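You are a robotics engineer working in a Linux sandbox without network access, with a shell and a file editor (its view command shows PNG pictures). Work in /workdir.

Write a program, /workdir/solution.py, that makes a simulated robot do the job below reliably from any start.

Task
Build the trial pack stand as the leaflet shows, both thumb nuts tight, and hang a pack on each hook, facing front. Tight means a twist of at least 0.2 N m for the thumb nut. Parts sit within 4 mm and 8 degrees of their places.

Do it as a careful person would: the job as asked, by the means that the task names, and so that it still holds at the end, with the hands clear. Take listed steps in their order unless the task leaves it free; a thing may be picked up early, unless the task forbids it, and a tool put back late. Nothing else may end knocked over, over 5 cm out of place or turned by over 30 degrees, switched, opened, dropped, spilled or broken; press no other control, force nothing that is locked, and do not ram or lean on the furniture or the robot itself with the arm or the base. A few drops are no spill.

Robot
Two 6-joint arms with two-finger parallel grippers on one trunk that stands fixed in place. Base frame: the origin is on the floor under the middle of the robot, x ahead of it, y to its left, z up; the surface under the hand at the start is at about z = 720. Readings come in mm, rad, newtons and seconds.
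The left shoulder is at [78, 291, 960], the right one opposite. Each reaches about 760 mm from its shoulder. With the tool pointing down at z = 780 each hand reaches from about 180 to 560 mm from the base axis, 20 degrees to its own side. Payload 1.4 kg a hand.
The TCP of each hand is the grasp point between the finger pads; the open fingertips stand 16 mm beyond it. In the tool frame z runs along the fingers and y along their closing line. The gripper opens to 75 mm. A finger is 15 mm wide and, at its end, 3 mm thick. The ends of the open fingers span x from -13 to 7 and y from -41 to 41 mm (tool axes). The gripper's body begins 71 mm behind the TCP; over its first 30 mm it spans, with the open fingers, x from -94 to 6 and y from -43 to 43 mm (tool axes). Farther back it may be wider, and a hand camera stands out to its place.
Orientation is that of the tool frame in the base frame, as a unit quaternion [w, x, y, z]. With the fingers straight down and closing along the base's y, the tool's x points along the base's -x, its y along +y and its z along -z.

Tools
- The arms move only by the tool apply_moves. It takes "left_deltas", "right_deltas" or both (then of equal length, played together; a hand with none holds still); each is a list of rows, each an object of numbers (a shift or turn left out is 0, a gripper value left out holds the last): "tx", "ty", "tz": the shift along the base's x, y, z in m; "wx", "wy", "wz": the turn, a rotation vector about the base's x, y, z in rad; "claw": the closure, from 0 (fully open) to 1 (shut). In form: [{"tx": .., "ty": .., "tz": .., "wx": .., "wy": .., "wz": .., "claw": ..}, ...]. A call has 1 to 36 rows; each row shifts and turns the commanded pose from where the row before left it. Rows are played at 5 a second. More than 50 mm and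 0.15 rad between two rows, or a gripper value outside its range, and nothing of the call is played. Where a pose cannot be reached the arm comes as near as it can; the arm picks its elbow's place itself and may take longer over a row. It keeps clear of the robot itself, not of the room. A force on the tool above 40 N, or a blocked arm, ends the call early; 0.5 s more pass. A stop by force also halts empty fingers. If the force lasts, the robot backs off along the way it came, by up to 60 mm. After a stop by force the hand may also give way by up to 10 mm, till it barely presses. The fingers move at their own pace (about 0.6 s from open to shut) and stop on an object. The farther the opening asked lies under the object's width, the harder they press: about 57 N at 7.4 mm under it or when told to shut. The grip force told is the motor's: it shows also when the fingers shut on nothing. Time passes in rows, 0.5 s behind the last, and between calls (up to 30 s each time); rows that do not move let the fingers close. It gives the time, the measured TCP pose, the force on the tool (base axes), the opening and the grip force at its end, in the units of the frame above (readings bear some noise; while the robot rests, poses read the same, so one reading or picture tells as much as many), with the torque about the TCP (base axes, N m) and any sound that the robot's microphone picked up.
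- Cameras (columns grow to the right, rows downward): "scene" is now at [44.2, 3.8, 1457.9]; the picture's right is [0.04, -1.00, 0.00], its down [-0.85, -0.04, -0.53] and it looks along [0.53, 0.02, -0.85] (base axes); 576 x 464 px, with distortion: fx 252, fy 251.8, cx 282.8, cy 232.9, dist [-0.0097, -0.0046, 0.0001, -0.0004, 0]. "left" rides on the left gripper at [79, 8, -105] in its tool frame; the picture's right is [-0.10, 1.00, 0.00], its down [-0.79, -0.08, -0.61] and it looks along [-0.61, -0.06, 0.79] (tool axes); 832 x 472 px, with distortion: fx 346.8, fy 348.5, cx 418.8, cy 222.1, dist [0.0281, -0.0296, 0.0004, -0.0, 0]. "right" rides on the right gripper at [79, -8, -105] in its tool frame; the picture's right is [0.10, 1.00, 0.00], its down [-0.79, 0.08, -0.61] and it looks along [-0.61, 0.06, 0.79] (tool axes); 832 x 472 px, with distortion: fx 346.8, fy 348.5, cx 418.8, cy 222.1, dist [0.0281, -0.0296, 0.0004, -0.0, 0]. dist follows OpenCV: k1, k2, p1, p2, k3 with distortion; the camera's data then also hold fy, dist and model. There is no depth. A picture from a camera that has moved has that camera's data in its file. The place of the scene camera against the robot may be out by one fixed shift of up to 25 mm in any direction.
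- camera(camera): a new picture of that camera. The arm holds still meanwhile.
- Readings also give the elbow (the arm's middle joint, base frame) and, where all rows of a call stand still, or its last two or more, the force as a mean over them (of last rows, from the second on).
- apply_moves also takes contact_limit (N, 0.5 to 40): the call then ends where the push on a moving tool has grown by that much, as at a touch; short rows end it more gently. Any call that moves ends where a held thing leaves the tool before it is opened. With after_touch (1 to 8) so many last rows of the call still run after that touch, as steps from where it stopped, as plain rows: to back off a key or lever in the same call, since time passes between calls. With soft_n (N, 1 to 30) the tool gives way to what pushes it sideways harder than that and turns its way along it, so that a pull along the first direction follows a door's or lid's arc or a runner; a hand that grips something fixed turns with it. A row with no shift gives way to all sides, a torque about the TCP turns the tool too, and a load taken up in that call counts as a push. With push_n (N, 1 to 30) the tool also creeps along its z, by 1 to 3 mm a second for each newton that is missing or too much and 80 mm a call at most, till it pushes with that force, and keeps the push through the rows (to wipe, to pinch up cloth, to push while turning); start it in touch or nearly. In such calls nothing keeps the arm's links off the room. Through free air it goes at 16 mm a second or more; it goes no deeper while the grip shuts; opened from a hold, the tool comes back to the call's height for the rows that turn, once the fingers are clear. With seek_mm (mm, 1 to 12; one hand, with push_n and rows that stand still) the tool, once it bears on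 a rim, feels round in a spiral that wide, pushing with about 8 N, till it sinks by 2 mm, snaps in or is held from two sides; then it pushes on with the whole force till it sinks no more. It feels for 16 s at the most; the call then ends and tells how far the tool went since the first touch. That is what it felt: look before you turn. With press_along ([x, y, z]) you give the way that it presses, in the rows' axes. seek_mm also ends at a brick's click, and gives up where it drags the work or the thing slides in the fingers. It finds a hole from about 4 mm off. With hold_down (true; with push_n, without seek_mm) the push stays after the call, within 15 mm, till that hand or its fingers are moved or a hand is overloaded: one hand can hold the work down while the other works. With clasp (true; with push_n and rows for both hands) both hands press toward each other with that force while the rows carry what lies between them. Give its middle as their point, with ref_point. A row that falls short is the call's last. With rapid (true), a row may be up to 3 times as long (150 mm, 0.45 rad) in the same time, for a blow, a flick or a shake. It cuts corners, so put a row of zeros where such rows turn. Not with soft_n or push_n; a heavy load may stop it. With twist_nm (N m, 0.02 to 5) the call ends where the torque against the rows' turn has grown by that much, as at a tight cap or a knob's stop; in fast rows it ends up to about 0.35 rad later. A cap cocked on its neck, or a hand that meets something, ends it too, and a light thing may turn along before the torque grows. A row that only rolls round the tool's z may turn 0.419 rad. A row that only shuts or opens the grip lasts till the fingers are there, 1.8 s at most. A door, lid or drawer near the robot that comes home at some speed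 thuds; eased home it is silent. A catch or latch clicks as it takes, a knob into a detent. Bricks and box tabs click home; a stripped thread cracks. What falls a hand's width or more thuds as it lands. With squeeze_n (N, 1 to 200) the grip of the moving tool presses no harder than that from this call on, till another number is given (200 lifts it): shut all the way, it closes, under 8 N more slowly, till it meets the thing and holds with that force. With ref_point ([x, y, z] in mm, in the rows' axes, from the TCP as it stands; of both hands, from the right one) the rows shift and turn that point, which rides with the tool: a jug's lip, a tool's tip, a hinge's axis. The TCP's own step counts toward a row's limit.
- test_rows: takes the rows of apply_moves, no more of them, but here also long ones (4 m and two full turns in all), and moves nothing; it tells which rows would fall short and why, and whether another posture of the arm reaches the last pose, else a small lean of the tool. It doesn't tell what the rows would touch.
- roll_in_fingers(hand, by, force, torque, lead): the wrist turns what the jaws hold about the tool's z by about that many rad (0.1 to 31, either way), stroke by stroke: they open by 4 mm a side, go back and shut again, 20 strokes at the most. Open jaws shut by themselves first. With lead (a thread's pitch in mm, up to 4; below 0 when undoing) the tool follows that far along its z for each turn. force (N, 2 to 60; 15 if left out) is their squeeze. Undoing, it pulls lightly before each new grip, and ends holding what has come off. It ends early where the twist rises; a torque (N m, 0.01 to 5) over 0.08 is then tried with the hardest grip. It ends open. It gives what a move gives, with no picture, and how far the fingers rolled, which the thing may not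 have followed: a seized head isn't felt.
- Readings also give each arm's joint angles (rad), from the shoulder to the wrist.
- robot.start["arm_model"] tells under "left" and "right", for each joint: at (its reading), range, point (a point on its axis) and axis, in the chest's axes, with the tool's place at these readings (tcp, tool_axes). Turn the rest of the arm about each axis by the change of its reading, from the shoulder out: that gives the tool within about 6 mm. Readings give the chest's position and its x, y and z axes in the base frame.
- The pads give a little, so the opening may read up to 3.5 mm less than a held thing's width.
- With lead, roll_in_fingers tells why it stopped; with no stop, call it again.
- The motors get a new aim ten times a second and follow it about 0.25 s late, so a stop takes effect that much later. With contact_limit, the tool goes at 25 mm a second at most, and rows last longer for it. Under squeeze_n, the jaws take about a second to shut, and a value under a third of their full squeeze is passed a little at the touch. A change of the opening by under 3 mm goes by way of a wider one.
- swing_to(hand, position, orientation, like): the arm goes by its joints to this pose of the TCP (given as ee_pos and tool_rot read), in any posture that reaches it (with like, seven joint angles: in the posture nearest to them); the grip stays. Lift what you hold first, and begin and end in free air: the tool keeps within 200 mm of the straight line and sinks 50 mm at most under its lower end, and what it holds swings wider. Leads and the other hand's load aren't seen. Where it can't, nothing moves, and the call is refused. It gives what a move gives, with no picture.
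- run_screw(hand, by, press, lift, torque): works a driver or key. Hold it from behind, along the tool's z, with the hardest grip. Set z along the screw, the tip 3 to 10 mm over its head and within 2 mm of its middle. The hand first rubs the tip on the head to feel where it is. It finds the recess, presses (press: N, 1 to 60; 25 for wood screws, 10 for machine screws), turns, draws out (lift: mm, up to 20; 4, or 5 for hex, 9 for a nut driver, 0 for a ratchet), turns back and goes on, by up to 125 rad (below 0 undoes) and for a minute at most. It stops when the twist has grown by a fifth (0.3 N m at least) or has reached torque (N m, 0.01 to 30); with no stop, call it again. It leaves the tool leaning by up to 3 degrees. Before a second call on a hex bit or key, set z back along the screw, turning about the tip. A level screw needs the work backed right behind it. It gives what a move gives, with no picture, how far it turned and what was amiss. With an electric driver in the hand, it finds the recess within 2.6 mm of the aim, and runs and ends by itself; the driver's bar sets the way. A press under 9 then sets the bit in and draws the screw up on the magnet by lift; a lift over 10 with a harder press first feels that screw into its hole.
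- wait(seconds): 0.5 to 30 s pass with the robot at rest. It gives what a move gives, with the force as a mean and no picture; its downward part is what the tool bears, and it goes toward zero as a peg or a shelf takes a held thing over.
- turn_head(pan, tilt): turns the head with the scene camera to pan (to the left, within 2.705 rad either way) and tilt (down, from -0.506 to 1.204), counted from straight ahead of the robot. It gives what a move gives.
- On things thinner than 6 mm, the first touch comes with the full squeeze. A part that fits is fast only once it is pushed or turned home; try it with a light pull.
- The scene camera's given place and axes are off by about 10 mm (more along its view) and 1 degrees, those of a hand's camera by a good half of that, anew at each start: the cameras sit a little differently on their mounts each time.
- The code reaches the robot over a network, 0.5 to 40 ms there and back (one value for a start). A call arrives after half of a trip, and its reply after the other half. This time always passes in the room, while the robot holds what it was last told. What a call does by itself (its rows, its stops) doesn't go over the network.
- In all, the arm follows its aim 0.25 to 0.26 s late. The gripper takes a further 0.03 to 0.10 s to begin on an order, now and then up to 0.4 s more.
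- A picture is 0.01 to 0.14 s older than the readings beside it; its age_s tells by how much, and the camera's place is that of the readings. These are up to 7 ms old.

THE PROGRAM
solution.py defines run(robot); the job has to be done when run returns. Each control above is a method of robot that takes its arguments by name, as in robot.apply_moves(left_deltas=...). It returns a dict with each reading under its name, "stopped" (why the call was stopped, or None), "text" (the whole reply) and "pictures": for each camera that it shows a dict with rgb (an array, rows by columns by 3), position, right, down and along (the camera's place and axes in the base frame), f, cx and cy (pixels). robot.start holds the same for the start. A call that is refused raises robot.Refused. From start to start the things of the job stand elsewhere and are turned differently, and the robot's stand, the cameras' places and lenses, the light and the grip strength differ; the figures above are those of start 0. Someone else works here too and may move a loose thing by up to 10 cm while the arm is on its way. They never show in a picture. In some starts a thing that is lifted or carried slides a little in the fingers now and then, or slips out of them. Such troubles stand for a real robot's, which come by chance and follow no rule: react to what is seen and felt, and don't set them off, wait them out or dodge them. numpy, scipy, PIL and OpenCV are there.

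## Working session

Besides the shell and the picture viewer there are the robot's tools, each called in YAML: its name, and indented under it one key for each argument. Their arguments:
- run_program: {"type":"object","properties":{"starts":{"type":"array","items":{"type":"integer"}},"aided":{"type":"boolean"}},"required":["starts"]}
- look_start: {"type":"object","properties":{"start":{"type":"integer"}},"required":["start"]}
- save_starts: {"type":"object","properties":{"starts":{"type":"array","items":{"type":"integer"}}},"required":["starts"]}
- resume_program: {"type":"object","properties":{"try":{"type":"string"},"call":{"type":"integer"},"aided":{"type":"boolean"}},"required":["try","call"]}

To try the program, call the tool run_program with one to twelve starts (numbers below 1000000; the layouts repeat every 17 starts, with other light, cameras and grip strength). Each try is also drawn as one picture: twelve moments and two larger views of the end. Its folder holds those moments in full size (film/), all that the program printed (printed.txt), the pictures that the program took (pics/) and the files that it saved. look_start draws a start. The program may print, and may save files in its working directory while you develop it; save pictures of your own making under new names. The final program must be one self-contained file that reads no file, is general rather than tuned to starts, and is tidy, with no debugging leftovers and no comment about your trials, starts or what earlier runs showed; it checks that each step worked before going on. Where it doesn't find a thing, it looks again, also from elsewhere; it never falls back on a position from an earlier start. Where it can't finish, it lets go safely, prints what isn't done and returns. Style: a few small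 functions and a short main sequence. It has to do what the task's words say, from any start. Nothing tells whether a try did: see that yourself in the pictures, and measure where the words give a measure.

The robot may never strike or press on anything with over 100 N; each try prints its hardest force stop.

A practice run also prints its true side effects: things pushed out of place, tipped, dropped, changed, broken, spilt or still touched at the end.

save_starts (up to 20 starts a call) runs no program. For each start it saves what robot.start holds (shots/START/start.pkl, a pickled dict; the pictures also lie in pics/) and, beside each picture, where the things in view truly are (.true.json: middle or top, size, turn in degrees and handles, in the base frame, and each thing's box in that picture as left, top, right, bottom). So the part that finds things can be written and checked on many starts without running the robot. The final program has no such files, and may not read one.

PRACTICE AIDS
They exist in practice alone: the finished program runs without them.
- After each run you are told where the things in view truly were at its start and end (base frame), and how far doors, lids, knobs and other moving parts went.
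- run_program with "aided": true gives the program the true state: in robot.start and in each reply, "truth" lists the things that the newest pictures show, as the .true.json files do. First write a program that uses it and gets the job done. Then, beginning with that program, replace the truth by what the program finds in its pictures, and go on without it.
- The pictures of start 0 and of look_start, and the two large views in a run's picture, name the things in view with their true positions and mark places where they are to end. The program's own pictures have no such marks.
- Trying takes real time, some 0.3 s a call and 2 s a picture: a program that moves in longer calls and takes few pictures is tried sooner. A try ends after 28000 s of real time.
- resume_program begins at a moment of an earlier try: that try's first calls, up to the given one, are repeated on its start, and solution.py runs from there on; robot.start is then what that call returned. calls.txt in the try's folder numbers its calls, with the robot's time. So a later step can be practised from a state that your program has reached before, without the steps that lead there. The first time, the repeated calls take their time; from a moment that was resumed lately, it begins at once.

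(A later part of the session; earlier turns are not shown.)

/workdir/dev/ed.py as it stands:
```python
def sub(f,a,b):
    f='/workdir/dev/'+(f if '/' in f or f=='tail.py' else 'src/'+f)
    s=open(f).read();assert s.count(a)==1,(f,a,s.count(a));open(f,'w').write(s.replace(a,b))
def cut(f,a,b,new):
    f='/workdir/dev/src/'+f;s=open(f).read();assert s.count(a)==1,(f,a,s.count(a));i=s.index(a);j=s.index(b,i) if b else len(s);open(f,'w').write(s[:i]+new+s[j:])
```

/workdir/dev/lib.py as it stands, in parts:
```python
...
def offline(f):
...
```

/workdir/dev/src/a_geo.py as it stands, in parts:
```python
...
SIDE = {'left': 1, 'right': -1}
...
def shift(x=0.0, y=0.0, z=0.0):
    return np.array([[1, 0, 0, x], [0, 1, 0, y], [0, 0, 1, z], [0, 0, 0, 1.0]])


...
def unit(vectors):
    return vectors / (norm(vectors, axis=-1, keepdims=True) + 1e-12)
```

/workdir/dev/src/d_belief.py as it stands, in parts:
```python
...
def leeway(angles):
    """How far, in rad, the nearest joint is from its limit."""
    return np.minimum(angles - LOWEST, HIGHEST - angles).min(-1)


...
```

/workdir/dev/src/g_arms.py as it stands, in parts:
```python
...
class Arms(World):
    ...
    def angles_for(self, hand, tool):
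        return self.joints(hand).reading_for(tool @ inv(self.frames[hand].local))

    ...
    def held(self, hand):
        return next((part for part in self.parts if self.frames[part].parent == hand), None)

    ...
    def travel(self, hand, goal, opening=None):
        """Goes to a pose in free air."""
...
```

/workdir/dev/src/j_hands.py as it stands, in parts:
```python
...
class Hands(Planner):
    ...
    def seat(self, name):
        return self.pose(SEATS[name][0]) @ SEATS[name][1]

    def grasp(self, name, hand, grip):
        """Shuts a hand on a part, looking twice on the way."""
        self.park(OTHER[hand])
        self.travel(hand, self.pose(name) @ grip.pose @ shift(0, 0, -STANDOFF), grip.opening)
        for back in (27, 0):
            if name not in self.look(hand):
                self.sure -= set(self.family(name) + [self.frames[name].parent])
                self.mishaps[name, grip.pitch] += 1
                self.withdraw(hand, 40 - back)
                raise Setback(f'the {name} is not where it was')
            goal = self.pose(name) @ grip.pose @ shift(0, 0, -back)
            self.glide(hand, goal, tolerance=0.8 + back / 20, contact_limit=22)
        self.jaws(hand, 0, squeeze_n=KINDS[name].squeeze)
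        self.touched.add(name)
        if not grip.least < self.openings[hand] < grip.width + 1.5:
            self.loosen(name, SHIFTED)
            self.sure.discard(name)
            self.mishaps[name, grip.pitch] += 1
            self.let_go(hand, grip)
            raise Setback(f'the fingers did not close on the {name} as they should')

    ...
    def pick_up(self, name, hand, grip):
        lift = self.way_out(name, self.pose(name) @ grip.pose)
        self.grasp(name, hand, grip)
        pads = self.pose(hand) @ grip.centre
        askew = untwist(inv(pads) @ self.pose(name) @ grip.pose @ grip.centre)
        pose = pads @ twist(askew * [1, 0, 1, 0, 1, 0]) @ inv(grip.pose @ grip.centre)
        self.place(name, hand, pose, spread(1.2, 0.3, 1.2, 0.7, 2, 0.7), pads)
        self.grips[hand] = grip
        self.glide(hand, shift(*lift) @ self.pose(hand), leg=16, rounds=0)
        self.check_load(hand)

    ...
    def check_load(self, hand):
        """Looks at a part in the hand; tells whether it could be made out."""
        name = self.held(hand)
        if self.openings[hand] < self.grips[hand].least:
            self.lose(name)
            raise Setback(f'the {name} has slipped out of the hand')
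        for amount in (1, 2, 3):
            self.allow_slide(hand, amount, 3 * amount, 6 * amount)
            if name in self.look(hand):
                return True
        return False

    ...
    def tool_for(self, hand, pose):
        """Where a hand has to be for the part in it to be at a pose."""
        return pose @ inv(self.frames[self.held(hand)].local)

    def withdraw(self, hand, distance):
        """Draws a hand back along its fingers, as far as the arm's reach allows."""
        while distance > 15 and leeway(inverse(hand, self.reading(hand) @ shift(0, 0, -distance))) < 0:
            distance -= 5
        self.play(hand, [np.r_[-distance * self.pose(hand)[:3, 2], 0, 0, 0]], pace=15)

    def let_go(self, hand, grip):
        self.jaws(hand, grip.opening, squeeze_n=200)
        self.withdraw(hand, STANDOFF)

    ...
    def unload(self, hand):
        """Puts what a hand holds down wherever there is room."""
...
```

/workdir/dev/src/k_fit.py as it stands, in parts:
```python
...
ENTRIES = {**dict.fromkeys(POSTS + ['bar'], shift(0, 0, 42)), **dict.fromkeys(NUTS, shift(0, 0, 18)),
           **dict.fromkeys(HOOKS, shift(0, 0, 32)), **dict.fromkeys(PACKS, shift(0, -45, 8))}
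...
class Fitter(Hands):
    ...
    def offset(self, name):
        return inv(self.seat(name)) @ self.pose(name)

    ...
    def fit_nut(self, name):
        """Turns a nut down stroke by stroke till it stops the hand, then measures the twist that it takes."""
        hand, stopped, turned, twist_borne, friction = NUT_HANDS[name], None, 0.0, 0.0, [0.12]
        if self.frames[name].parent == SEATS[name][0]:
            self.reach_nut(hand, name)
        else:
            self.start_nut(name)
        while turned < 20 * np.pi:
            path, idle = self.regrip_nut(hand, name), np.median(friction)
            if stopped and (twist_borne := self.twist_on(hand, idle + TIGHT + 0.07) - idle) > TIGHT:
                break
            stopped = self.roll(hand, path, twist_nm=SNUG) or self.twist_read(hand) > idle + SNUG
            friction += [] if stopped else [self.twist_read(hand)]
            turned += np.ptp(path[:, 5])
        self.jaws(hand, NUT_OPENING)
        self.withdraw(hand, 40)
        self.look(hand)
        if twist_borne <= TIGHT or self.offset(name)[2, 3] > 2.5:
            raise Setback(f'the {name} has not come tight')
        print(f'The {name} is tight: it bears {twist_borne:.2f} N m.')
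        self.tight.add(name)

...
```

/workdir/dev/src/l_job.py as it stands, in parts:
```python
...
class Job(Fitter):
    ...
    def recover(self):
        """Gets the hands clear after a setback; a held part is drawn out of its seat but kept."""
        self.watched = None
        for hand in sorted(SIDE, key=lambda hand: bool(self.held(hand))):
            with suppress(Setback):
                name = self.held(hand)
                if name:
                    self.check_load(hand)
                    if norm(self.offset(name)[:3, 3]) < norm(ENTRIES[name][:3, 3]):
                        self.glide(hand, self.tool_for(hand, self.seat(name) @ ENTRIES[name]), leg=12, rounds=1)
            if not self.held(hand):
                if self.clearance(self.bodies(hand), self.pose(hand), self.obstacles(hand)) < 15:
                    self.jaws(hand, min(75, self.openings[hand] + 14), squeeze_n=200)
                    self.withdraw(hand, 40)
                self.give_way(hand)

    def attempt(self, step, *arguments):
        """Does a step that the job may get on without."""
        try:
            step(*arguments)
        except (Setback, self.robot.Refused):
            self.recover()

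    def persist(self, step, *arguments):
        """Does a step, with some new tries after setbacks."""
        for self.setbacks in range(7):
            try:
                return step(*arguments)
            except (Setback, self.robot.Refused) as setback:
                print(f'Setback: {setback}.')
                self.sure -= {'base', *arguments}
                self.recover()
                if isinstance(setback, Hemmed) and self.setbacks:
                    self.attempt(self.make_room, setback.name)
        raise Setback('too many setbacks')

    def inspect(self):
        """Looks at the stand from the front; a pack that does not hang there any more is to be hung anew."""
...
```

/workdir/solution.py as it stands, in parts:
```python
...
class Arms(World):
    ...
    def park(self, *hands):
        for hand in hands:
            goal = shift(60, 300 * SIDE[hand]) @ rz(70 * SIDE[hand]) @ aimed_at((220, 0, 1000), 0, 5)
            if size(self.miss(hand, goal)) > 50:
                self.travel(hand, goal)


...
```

View /workdir/runs/060_start73/film.png

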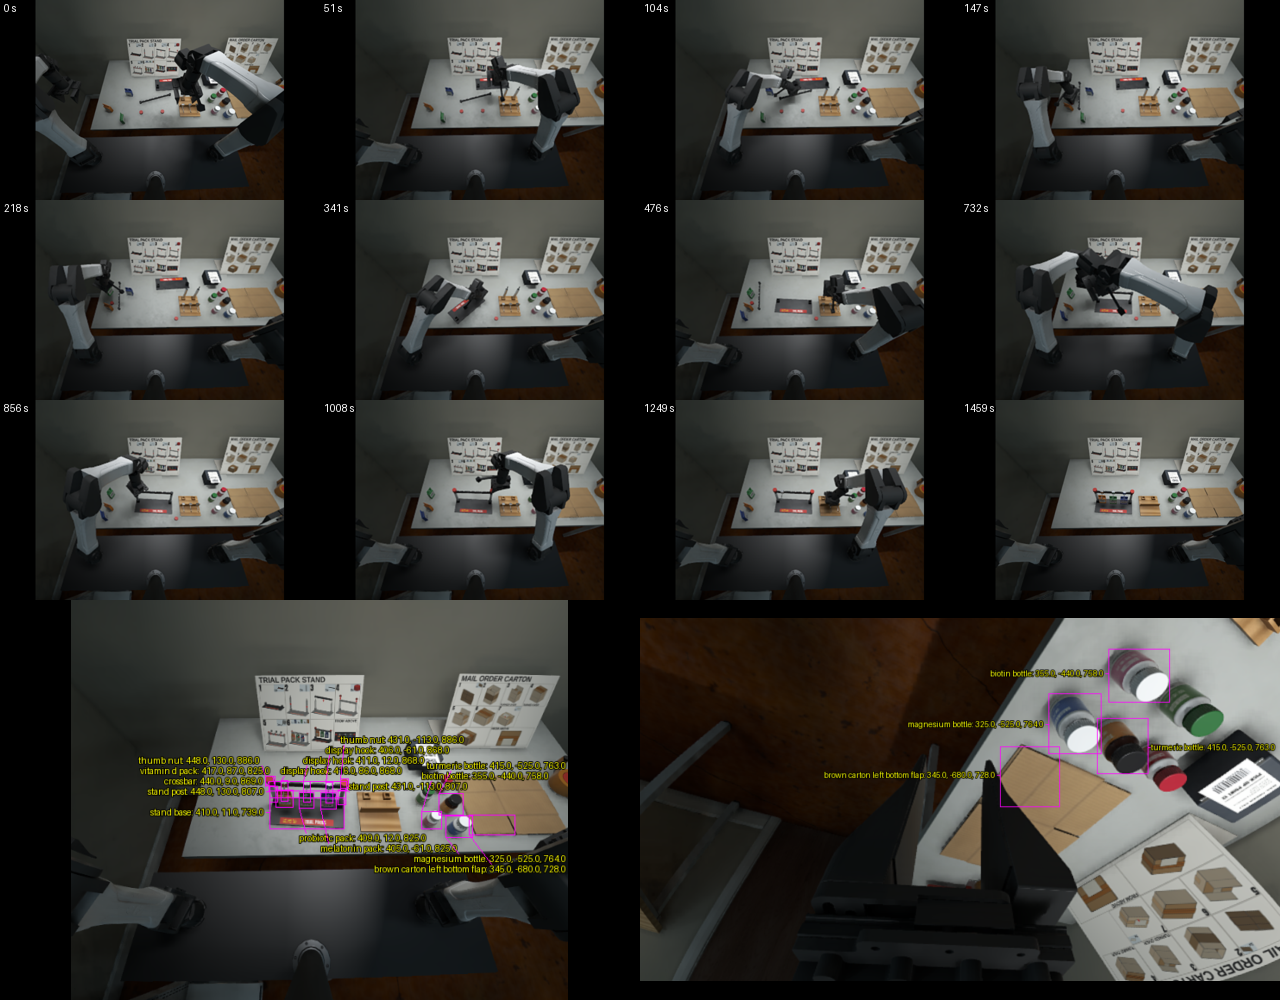

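```bash
cd /workdir/dev; cat > /tmp/e.py <<'E'
from ed import sub, cut
sub('k_fit.py',"""        name = self.held(hand)
        before_entry = shift(*15 * unit(ENTRIES[name][:3, 3])) @ ENTRIES[name]
        self.travel(hand, self.tool_for(hand, self.seat(name) @ before_entry))
""","""        name = self.held(hand)
        tools = [self.tool_for(hand, self.seat(name) @ shift(*spare * unit(ENTRIES[name][:3, 3])) @ ENTRIES[name])
                 for spare in (15, 10, 5, 0)]
        self.travel(hand, next((tool for tool in tools if leeway(self.angles_for(hand, tool)) > 0.01), tools[-1]))
""")
sub('k_fit.py',"self.offset(name)[2, 3] > 2.5:","self.offset(name)[2, 3] > 3.3:")
sub('j_hands.py',"""                self.mishaps[name, grip.pitch] += 1
                self.withdraw(hand, 40 - back)""","""                self.withdraw(hand, 40 - back)""")
sub('j_hands.py',"""            self.mishaps[name, grip.pitch] += 1
            self.let_go(hand, grip)""","""            self.let_go(hand, grip)""")
sub('j_hands.py',"""        self.grasp(name, hand, grip)
        pads =""","""        try:
            self.grasp(name, hand, grip)
        except Setback:
            self.mishaps[name, grip.pitch] += 1
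            raise
        pads =""")
sub('l_job.py',"""    def persist(self, step, *arguments):""","""    def change_grips(self):
        \"\"\"Puts down what the hands hold, to take it in another way.\"\"\"
        for hand in filter(self.held, SIDE):
            self.mishaps[self.held(hand), self.grips[hand].pitch] += 1
            self.unload(hand)

    def persist(self, step, *arguments):""")
sub('l_job.py',"""                    self.attempt(self.make_room, setback.name)
""","""                    self.attempt(self.make_room, setback.name)
                if self.setbacks in (2, 5):
                    self.attempt(self.change_grips)
""")
sub('l_job.py',"for self.setbacks in range(7):","for self.setbacks in range(8):")
E
PYTHONPATH=. python3 /tmp/e.py; grep -n "mishaps" src/*.py; cat src/h_look.py; sed -n 1,58p src/a_geo.py
```

```text
src/h_look.py:16:        self.absences, self.mishaps = Counter(), Counter()
src/i_plan.py:131:        costs[0, 0] += [2.5 * self.mishaps[name, grip.pitch] for _, grip in choices]
src/j_hands.py:41:            self.mishaps[name, grip.pitch] += 1
src/l_job.py:98:            self.mishaps[self.held(hand), self.grips[hand].pitch] += 1
# ---------------------------------------------------------------- looking for things


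def alike(rays, sights):
    """A cost for lines of sight that are much like some earlier ones."""
    return sum(4 * np.maximum(0, rays @ sight - 0.6) for sight in sights)


class Eyes(Arms):
    """Takes pictures from where they tell the most, and finds the parts in them."""

    def __init__(self, robot):
        super().__init__(robot)
        self.view = self.scene = None
        self.sure, self.seen, self.missed, self.lost, self.touched = (set() for _ in range(5))
        self.absences, self.mishaps = Counter(), Counter()

    def picture(self, camera):
        self.view = View(self.robot.camera(camera=camera)['pictures'][camera], camera + ' camera' * (camera in SIDE))
        return self.view

    def calibrate(self, hand):
        """Finds how a camera sits on its hand from the outline of the fingers."""
        view = self.picture(hand)
        self.add(view.camera, Frame(hand, inv(self.reading(hand)) @ view.told), spread(7, 7, 7, 0.6, 0.6, 0.6))
        for ahead in (330, 250, 420, 480, 290):
            for fit, noise in (self.fitted(view, hand) for _ in range(6)):
                if fit and fit.score > 0.78:
                    return self.absorb(hand, view.camera, fit, noise)
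            self.travel(hand, aimed_at((ahead, 250 * SIDE[hand], 980), 0, 10))
            view = self.picture(hand)
        raise Setback('the fingers cannot be made out')

    def look(self, hand, only=KINDS):
        """Takes in a picture from a hand and gives the parts that it shows where they were expected."""
        view = self.picture(hand)
        shapes = {name: KINDS[name].shape for name in self.parts if name in only}
        away = {name: norm(apply(self.relative(name, view.camera)[0], shape.middle)) - shape.radius
                for name, shape in shapes.items()}
        scores = self.observe_all(view, [name for name in away if away[name] < 400])
        self.seen = {name for name, score in scores.items() if (score or 0) >= SEEN - 0.1 * self.askew(name)}
        self.missed = {name for name, score in scores.items() if score is not None} - self.seen
        self.absences.update(name for name in self.missed if scores[name] < 0.3)
        self.sure -= {name for name in self.missed if self.absences[name] > 1}
        for name in self.seen:
            del self.absences[name]
            if scores[name] > GOOD - 0.04 and away[name] < 320:
                self.sure.add(name)
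                self.read_face(view, name)
        return self.seen

    def read_face(self, view, name):
        """Notes how far a picture bears out, or belies, which way a part faces."""
        face, pose = KINDS[name].face, self.relative(name, view.camera)[0]
        slant = unit(inv(pose)[:3, 3]) @ face.normal if face else 0
        if abs(slant) < 0.35:
            return
        points = apply(pose @ (EYE if slant > 0 else face.flip), face.points)
        screens = self.screens(view, [name])
        if view.inside(points).all() and not any(shape.hides(back[:3, 3], apply(back, points), grown).any()
                                                 for shape, back, grown in screens):
            brightness = view.lookup(view.image, view.project(points)).mean(1).reshape(2, -1) + 1
            vote = np.sign(slant) * np.clip(np.log(face.ratio(*brightness)), -0.6, 0.6)
            self.facing[name] = np.clip(self.facing[name] + vote, -1, 1)

    def unread(self, name):
        return bool(KINDS[name].face) and abs(self.facing[name]) < 0.2

    def heed_face(self, name):
        """Turns a part's model round if it has been seen to face the other way."""
        if self.facing[name] < 0:
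            self.swap(name, KINDS[name].face.flip)
            self.facing[name] *= -1

    def viewpoints(self, hand, point, dislike, backs=(90, 150, 220), avoid=()):
        """Free poses from which a hand's camera sees a point. dislike rates the lines of sight; avoid lists
        poses that the other hand is going to take."""
        choices = np.array(list(product(range(-165, 180, 15), (-15, 0, 15, 30, 45, 60), backs)))
        tools = np.array([aimed_at(point, *choice) @ shift(0.42 * choice[2] - 35) for choice in choices])
        angles, eyes = self.joints(hand).reading_for(tools), (tools @ self.frames[hand + ' camera'].local)[:, :3, 3]
        costs = dislike(unit(point - eyes)) + choices[:, 2] / 250 + self.whims(len(tools))
        costs += 0.4 * self.strain(hand, tools) + 0.6 * angles[:, 4] ** 4
        costs += norm((angles - self.joints(hand).angles) * JOINT_REACH, axis=1) / 1000
        bodies, obstacles = self.bodies(hand, 75), self.obstacles(hand)
        later = [(gripper_shape(round(self.openings[OTHER[hand]]) + 20), pose) for pose in avoid]
        others = [self.angles_for(OTHER[hand], pose) for pose in avoid]
        for index in np.argsort(costs)[:np.isfinite(costs).sum()]:
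            ray = np.array([eyes[index], point + 28 * unit(eyes[index] - point)])
            hidden = (shape.hides(apply(inv(pose), ray[0]), apply(inv(pose), ray[1:]))[0] for shape, pose in obstacles)
            if not any(hidden) and self.room_at(hand, angles[index], bodies, obstacles + later, others) > 20:
                yield tools[index]

    def peer(self, hand, point, dislike=lambda sights: 2 * abs(sights[:, 2] + 0.8), **options):
        """Looks at a point from the best viewpoint that can be got to. Gives what is seen, or None."""
        for tool in islice(self.viewpoints(hand, np.array(point, float), dislike, **options), 3):
            with suppress(Blocked):
                self.travel(hand, tool, 75)
                return self.look(hand)

    def free_hands(self, point):
        return [hand for hand in sorted(SIDE, key=lambda hand: -SIDE[hand] * point[1]) if not self.held(hand)]

    def come_close(self, name, sights):
        """Looks at a part from close by and unlike the earlier lines of sight, to which it adds.
        Gives what is seen, or None."""
        shape, pose = KINDS[name].shape, self.pose(name)
        point, face, steepest = apply(pose, shape.middle), pose[:3, 1] * (name in PACKS), -0.94 if name in PACKS else -1
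        dislike = lambda rays: (2 * abs(rays[:, 2] + 0.75) - 3 * abs(rays @ face) + alike(rays, sights)
                                + np.where(rays[:, 2] < steepest, np.inf, 0))
        for hand in self.free_hands(point)[::-1 if len(sights) == 2 else 1]:
            self.park(OTHER[hand])
            seen = self.peer(hand, point, dislike, backs=(150, 210) if shape.radius > 100 else (90, 150, 220))
            if seen is not None:
                sights.append(unit(point - self.pose(hand + ' camera')[:3, 3]))
                return seen

    def examine(self, name, sights=()):
        """Looks at a part closely, from several sides if need be. Tells whether it is there."""
        sights = list(sights)
        self.sure.discard(name)
        for attempt in range(3):
            seen = self.come_close(name, sights)
            if seen is None or name in self.sure and not self.unread(name) or name not in seen and attempt:
                break
        return name in self.sure

    def spot(self, view, name, odds=None):
        """Takes a part to be where a picture shows it best."""
        found = [(0, None)]
        self.forget(name)
        for score, pose in self.candidates(view, name, self.odds(name) if odds is None else odds):
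            fit = self.fitted(view, name, self.suppose(name, pose))[0]
            found += [(fit.score * np.sqrt(score), pose)] if fit and fit.score >= SEEN else []
        self.forget(name)
        return len(found) > 1 and self.adopt(view, name, max(found, key=lambda entry: entry[0])[1])

    def searches(self, name, odds, head_turn):
        """Pictures to search in: from the head, and from the hands wherever the odds are best and nobody has looked."""
        for turn_ in range(12):
            if turn_ == head_turn:
                self.park(*SIDE)
                views = [self.picture('scene')] * (0 if name in HOOKS else 2)
            else:
                point = GRID.reshape(-1, 3)[cv2.GaussianBlur(odds, (0, 0), 6).argmax()]
                odds = odds * (1 - 0.7 * around(point, 70))
                hand = self.free_hands(point)[0]
                self.park(OTHER[hand])
                views = [] if self.peer(hand, point, backs=(150, 200, 250)) is None else [self.view]
            for view in views:
                odds = odds * np.where(self.in_sight(view, name), 0.25, 1)
                yield view

    def confirm(self, name, odds):
        """Looks from three sides at where a part seems to be, and fits it to all the pictures at once."""
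        sights, views = [], []
        for count in range(3):
            if self.come_close(name, sights) is not None:
                views.append(self.keep(self.view, f'view {count}'))
        if not views or not self.resolve(name, views, odds):
            return False
        for view in views:
            self.read_face(view, name)
        self.sure.add(name)
        return True

    def locate(self, name):
        """Finds a part that is not where it was thought to be, or has not been seen yet."""
        known, shape = name in self.parts, KINDS[name].shape
        odds = self.odds(name, self.pose(name)[:3, 3] if known else None)
        self.forget(name)
        self.sure.discard(name)
        self.fallen |= {name} & self.touched - set(TRAYS)
        for view in self.searches(name, odds, head_turn=int(known)):
            if self.resolve(name, [view], odds) if name in self.fallen else self.spot(view, name, odds):
                there = around(apply(self.pose(name), shape.middle), 25 + shape.radius / 2)
                if self.examine(name) if name in TRAYS else self.confirm(name, 1.0 * (there > 0.1)):
                    return self.lost.discard(name)
                odds = odds * (1 - 0.999 * (there > 0.7))
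                self.forget(name)
        raise Setback(f'the {name} cannot be found')

    def find(self, name):
        """Makes sure that a part has been seen from close by."""
        if name in self.lost or name not in self.parts or name not in self.sure and not self.examine(name):
            self.locate(name)
        if self.unread(name):
            self.examine(name)
        self.heed_face(name)

    def survey(self):
        """Finds the parts from the head, then checks them, and with them the arms, from the hands."""
        for hand in SIDE:
            self.calibrate(hand)
        self.park(*SIDE)
        self.read(self.robot.turn_head(pan=0.0, tilt=1.05))
        self.scene = self.picture('scene')
        self.put('scene', None, self.scene.told, spread(14, 14, 16, 1, 1, 1))
        self.spot(self.scene, 'base')
        if self.spot(self.scene, 'holder'):
            self.fill_holder()
        self.map_room(self.scene)
        for name in ['bar'] + NUTS + PACKS:
            self.spot(self.scene, name)
        for hand, yaw in product(SIDE, (20, 60)):
            self.park(OTHER[hand])
            sight = apply(rz(-yaw * SIDE[hand]), (0.65, 0, -0.75))
            self.peer(hand, self.pose('base')[:3, 3] if 'base' in self.parts else (450, 0, TABLE),
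                      lambda rays: -8 * rays @ sight, backs=(150, 210))
        self.map_room(self.scene)

    def take_stock(self):
        """Has every part seen from close by, and gives each hand the nut on its own side."""
        self.find('holder')
        if POSTS[0] not in self.frames:
            self.fill_holder()
        for name in ['base'] + POSTS + HOOKS + ['bar'] + NUTS + PACKS:
            self.find(name)
        self.map_room(self.scene)
        if self.pose(NUTS[0])[1, 3] < self.pose(NUTS[1])[1, 3]:
            for table in (self.frames, self.slots, self.facing):
                table[NUTS[0]], table[NUTS[1]] = table[NUTS[1]], table[NUTS[0]]

    def fill_holder(self):
        for name, seat in IN_HOLDER.items():
            self.place(name, 'holder', self.pose('holder') @ seat, spread(1.5, 0.7, 0.4, 1, 1, 2))


"""Builds the trial pack stand and hangs the three packs on it.

Every part has a wire model. The models are matched to the edges in the pictures, and one Kalman
filter keeps the places of the parts together with the errors of the arms and the cameras.
Lengths are in mm; poses are 4 x 4 matrices. A part's x runs to the right as seen from its front,
its y to its rear and its z up.
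"""
from collections import Counter, namedtuple
from contextlib import suppress
from copy import deepcopy
from functools import lru_cache
from itertools import cycle, islice, product, takewhile

import cv2
import numpy as np
from numpy.linalg import inv, norm, solve
from scipy.spatial import ConvexHull

DEG = np.pi / 180
TABLE = 720.0
SIDE = {'left': 1, 'right': -1}
EYE = np.eye(4)
DOWN = np.diag([-1.0, 1, -1, 1])
CHANCE = np.random.default_rng(0)


class Setback(Exception):
    """A step did not work out; it may be tried again."""


class Blocked(Setback):
    """There is no way for an arm; it has not moved."""


class Hemmed(Setback):
    """A part cannot be taken where it lies."""

    def __init__(self, name):
        super().__init__(f'there is no way to take the {name} to its place')
        self.name = name


# ---------------------------------------------------------------- poses

def shift(x=0.0, y=0.0, z=0.0):
    return np.array([[1, 0, 0, x], [0, 1, 0, y], [0, 0, 1, z], [0, 0, 0, 1.0]])


def turn(axis, degrees):
    i, j = (axis + 1) % 3, (axis + 2) % 3
    pose = np.eye(4)
    pose[i, i] = pose[j, j] = np.cos(degrees * DEG)
    pose[j, i] = np.sin(degrees * DEG)
    pose[i, j] = -pose[j, i]
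    return pose


def rx(degrees):
```

```bash
cd /workdir/dev; cat > /tmp/t.py <<'E'
import sys; sys.path.insert(0,'/workdir/dev')
from lib import *
for ck in ('060_start84/ck_0667','060_start83/ck_0846'):
    job=offline(f'/workdir/runs/{ck}.pkl');hand='right';name=job.held(hand)
    tools=[job.tool_for(hand, job.seat(name) @ shift(*spare * unit(ENTRIES[name][:3, 3])) @ ENTRIES[name]) for spare in (15,10,5,0)]
    print(name,job.grips[hand].pitch,[round(float(leeway(job.angles_for(hand,t))),3) for t in tools],job.angles_for(hand,tools[-1]))
E
python3 /tmp/t.py; grep -n "def leeway" -B30 -A8 src/d_belief.py src/b_shapes.py | head -90
```

```text
third hook 0 [-0.006, 0.025, 0.053, 0.08] [ 0.7  0.9  0.7  1.5  0.  -0.9]
third hook 0 [-0.009, 0.019, 0.046, 0.071] [ 0.7  0.9  0.8  1.5  0.  -0.8]
src/d_belief.py-107-    return (shift(60, 300 * SIDE[hand], 960) @ rz(angles[0] / DEG) @ wrist @ ry(slopes[2] / DEG)
src/d_belief.py-108-            @ rx(angles[4] / DEG) @ rz(angles[5] / DEG) @ shift(*WRIST_TO_TCP))
src/d_belief.py-109-
src/d_belief.py-110-
src/d_belief.py-111-def inverse(hand, poses):
src/d_belief.py-112-    """The angles for one pose or a stack of them; beyond the reach the elbow comes out straight."""
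src/d_belief.py-113-    rot = poses[..., :3, :3]
src/d_belief.py-114-    wrist = poses[..., :3, 3] - rot @ WRIST_TO_TCP - [60, 300 * SIDE[hand], 960]
src/d_belief.py-115-    azimuth = np.arctan2(wrist[..., 1], wrist[..., 0])
src/d_belief.py-116-    cos, sin = np.cos(azimuth)[..., None], np.sin(azimuth)[..., None]
src/d_belief.py-117-    outward, sideways = cos * rot[..., 0, :] + sin * rot[..., 1, :], cos * rot[..., 1, :] - sin * rot[..., 0, :]
src/d_belief.py-118-    pitch = np.arctan2(outward[..., 2], rot[..., 2, 2]) % (2 * np.pi)
src/d_belief.py-119-    radius = np.hypot(wrist[..., 0], wrist[..., 1]) - 20 - LINKS[2] * np.sin(pitch)
src/d_belief.py-120-    height = wrist[..., 2] - LINKS[2] * np.cos(pitch)
src/d_belief.py-121-    elbow = np.arccos(np.clip((radius ** 2 + height ** 2 - LINKS[:2] @ LINKS[:2]) / (2 * LINKS[:2].prod()), -1, 1))
src/d_belief.py-122-    shoulder = np.arctan2(radius, height) - np.arctan2(LINKS[1] * np.sin(elbow), LINKS[0] + LINKS[1] * np.cos(elbow))
src/d_belief.py-123-    return np.stack([azimuth, shoulder, elbow + ELBOW_BEND, pitch - shoulder - elbow - ELBOW_BEND,
src/d_belief.py-124-                     -np.arcsin(np.clip(sideways[..., 2], -1, 1)), np.arctan2(sideways[..., 0], sideways[..., 1])], -1)
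src/d_belief.py-125-
src/d_belief.py-126-
src/d_belief.py-127-def limbs(hand, angles):
src/d_belief.py-128-    """The middles of the BALLS of an arm."""
src/d_belief.py-129-    joint, frames = shift(60, 300 * SIDE[hand], 960) @ rz(angles[0] / DEG) @ shift(20), []
src/d_belief.py-130-    for slope, length in zip(link_slopes(angles), LINKS):
src/d_belief.py-131-        frames.append(joint @ ry(slope / DEG))
src/d_belief.py-132-        joint = joint @ shift(length * np.sin(slope), 0, length * np.cos(slope))
src/d_belief.py-133-    frames = np.array([*frames, forward(hand, angles)])[BALLS[:, 0]]
src/d_belief.py-134-    return (frames[:, :3, :3] @ BALLS[:, 1:4, None])[..., 0] + frames[:, :3, 3]
src/d_belief.py-135-
src/d_belief.py-136-
src/d_belief.py:137:def leeway(angles):
src/d_belief.py-138-    """How far, in rad, the nearest joint is from its limit."""
src/d_belief.py-139-    return np.minimum(angles - LOWEST, HIGHEST - angles).min(-1)
src/d_belief.py-140-
src/d_belief.py-141-
src/d_belief.py-142-def jacobian(hand, angles):
src/d_belief.py-143-    """How the tool moves, in its own axes, with each joint."""
src/d_belief.py-144-    back = inv(forward(hand, angles))
src/d_belief.py-145-    return np.transpose([(back @ forward(hand, angles + 1e-5 * axis))[(0, 1, 2, 2, 0, 1), (3, 3, 3, 1, 2, 0)]
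```

```bash
cd /workdir/dev; cat > /tmp/e.py <<'E'
from ed import sub, cut
sub('l_job.py',"""            with suppress(Setback):
                if self.held(hand):
                    self.persist(self.unload, hand)
            with suppress(Setback):
                self.park(hand)""","""            with suppress(Setback):
                if self.held(hand):
                    self.persist(self.unload, hand)
            with suppress(Setback):
                self.persist(self.park, hand)""")
sub('j_hands.py',"""        name = self.held(hand)
        cost = lambda poses:""","""        name = self.held(hand)
        if not name:
            return
        cost = lambda poses:""")
sub('l_job.py',"""            with suppress(Setback):
                if self.held(hand):
                    self.persist(self.unload, hand)
            with suppress(Setback):
                self.persist(self.park, hand)""","""            for step in (self.unload, self.park):
                with suppress(Setback):
                    self.persist(step, hand)""")
E
PYTHONPATH=. python3 /tmp/e.py; cp -r src bak/src_061; cat src/*.py > ../solution.py; python3 -m py_compile ../solution.py; tail -30 ../solution.py
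```

```text
        self.park('right')
        sight = stand[:3, :3] @ (0, 0.85, -0.5)
        seen = self.peer('left', stand[:3, 3], lambda rays: -5 * rays @ sight, backs=(120, 170))
        for name in PACKS:
            if name not in (seen or ()) and not self.examine(name):
                self.lose(name)

    def finish(self):
        """Empties the hands, gets them clear and tells how things stand."""
        for hand in SIDE:
            for step in (self.unload, self.park):
                with suppress(Setback):
                    self.persist(step, hand)
        left_over = [name for name in SEATS if not self.done(name)]
        print(f'Not done: {", ".join(left_over)}.' if left_over else 'The stand is built and the packs hang on it.')


def run(robot):
    job = Job(robot)
    with suppress(Setback):
        for step in (job.survey, job.take_stock, job.set_base, job.clear_stand):
            job.persist(step)
        for name in SEATS:
            job.persist(job.fit, name)
        job.persist(job.inspect)
        for name in PACKS:
            job.persist(job.fit, name)
    job.finish()
```

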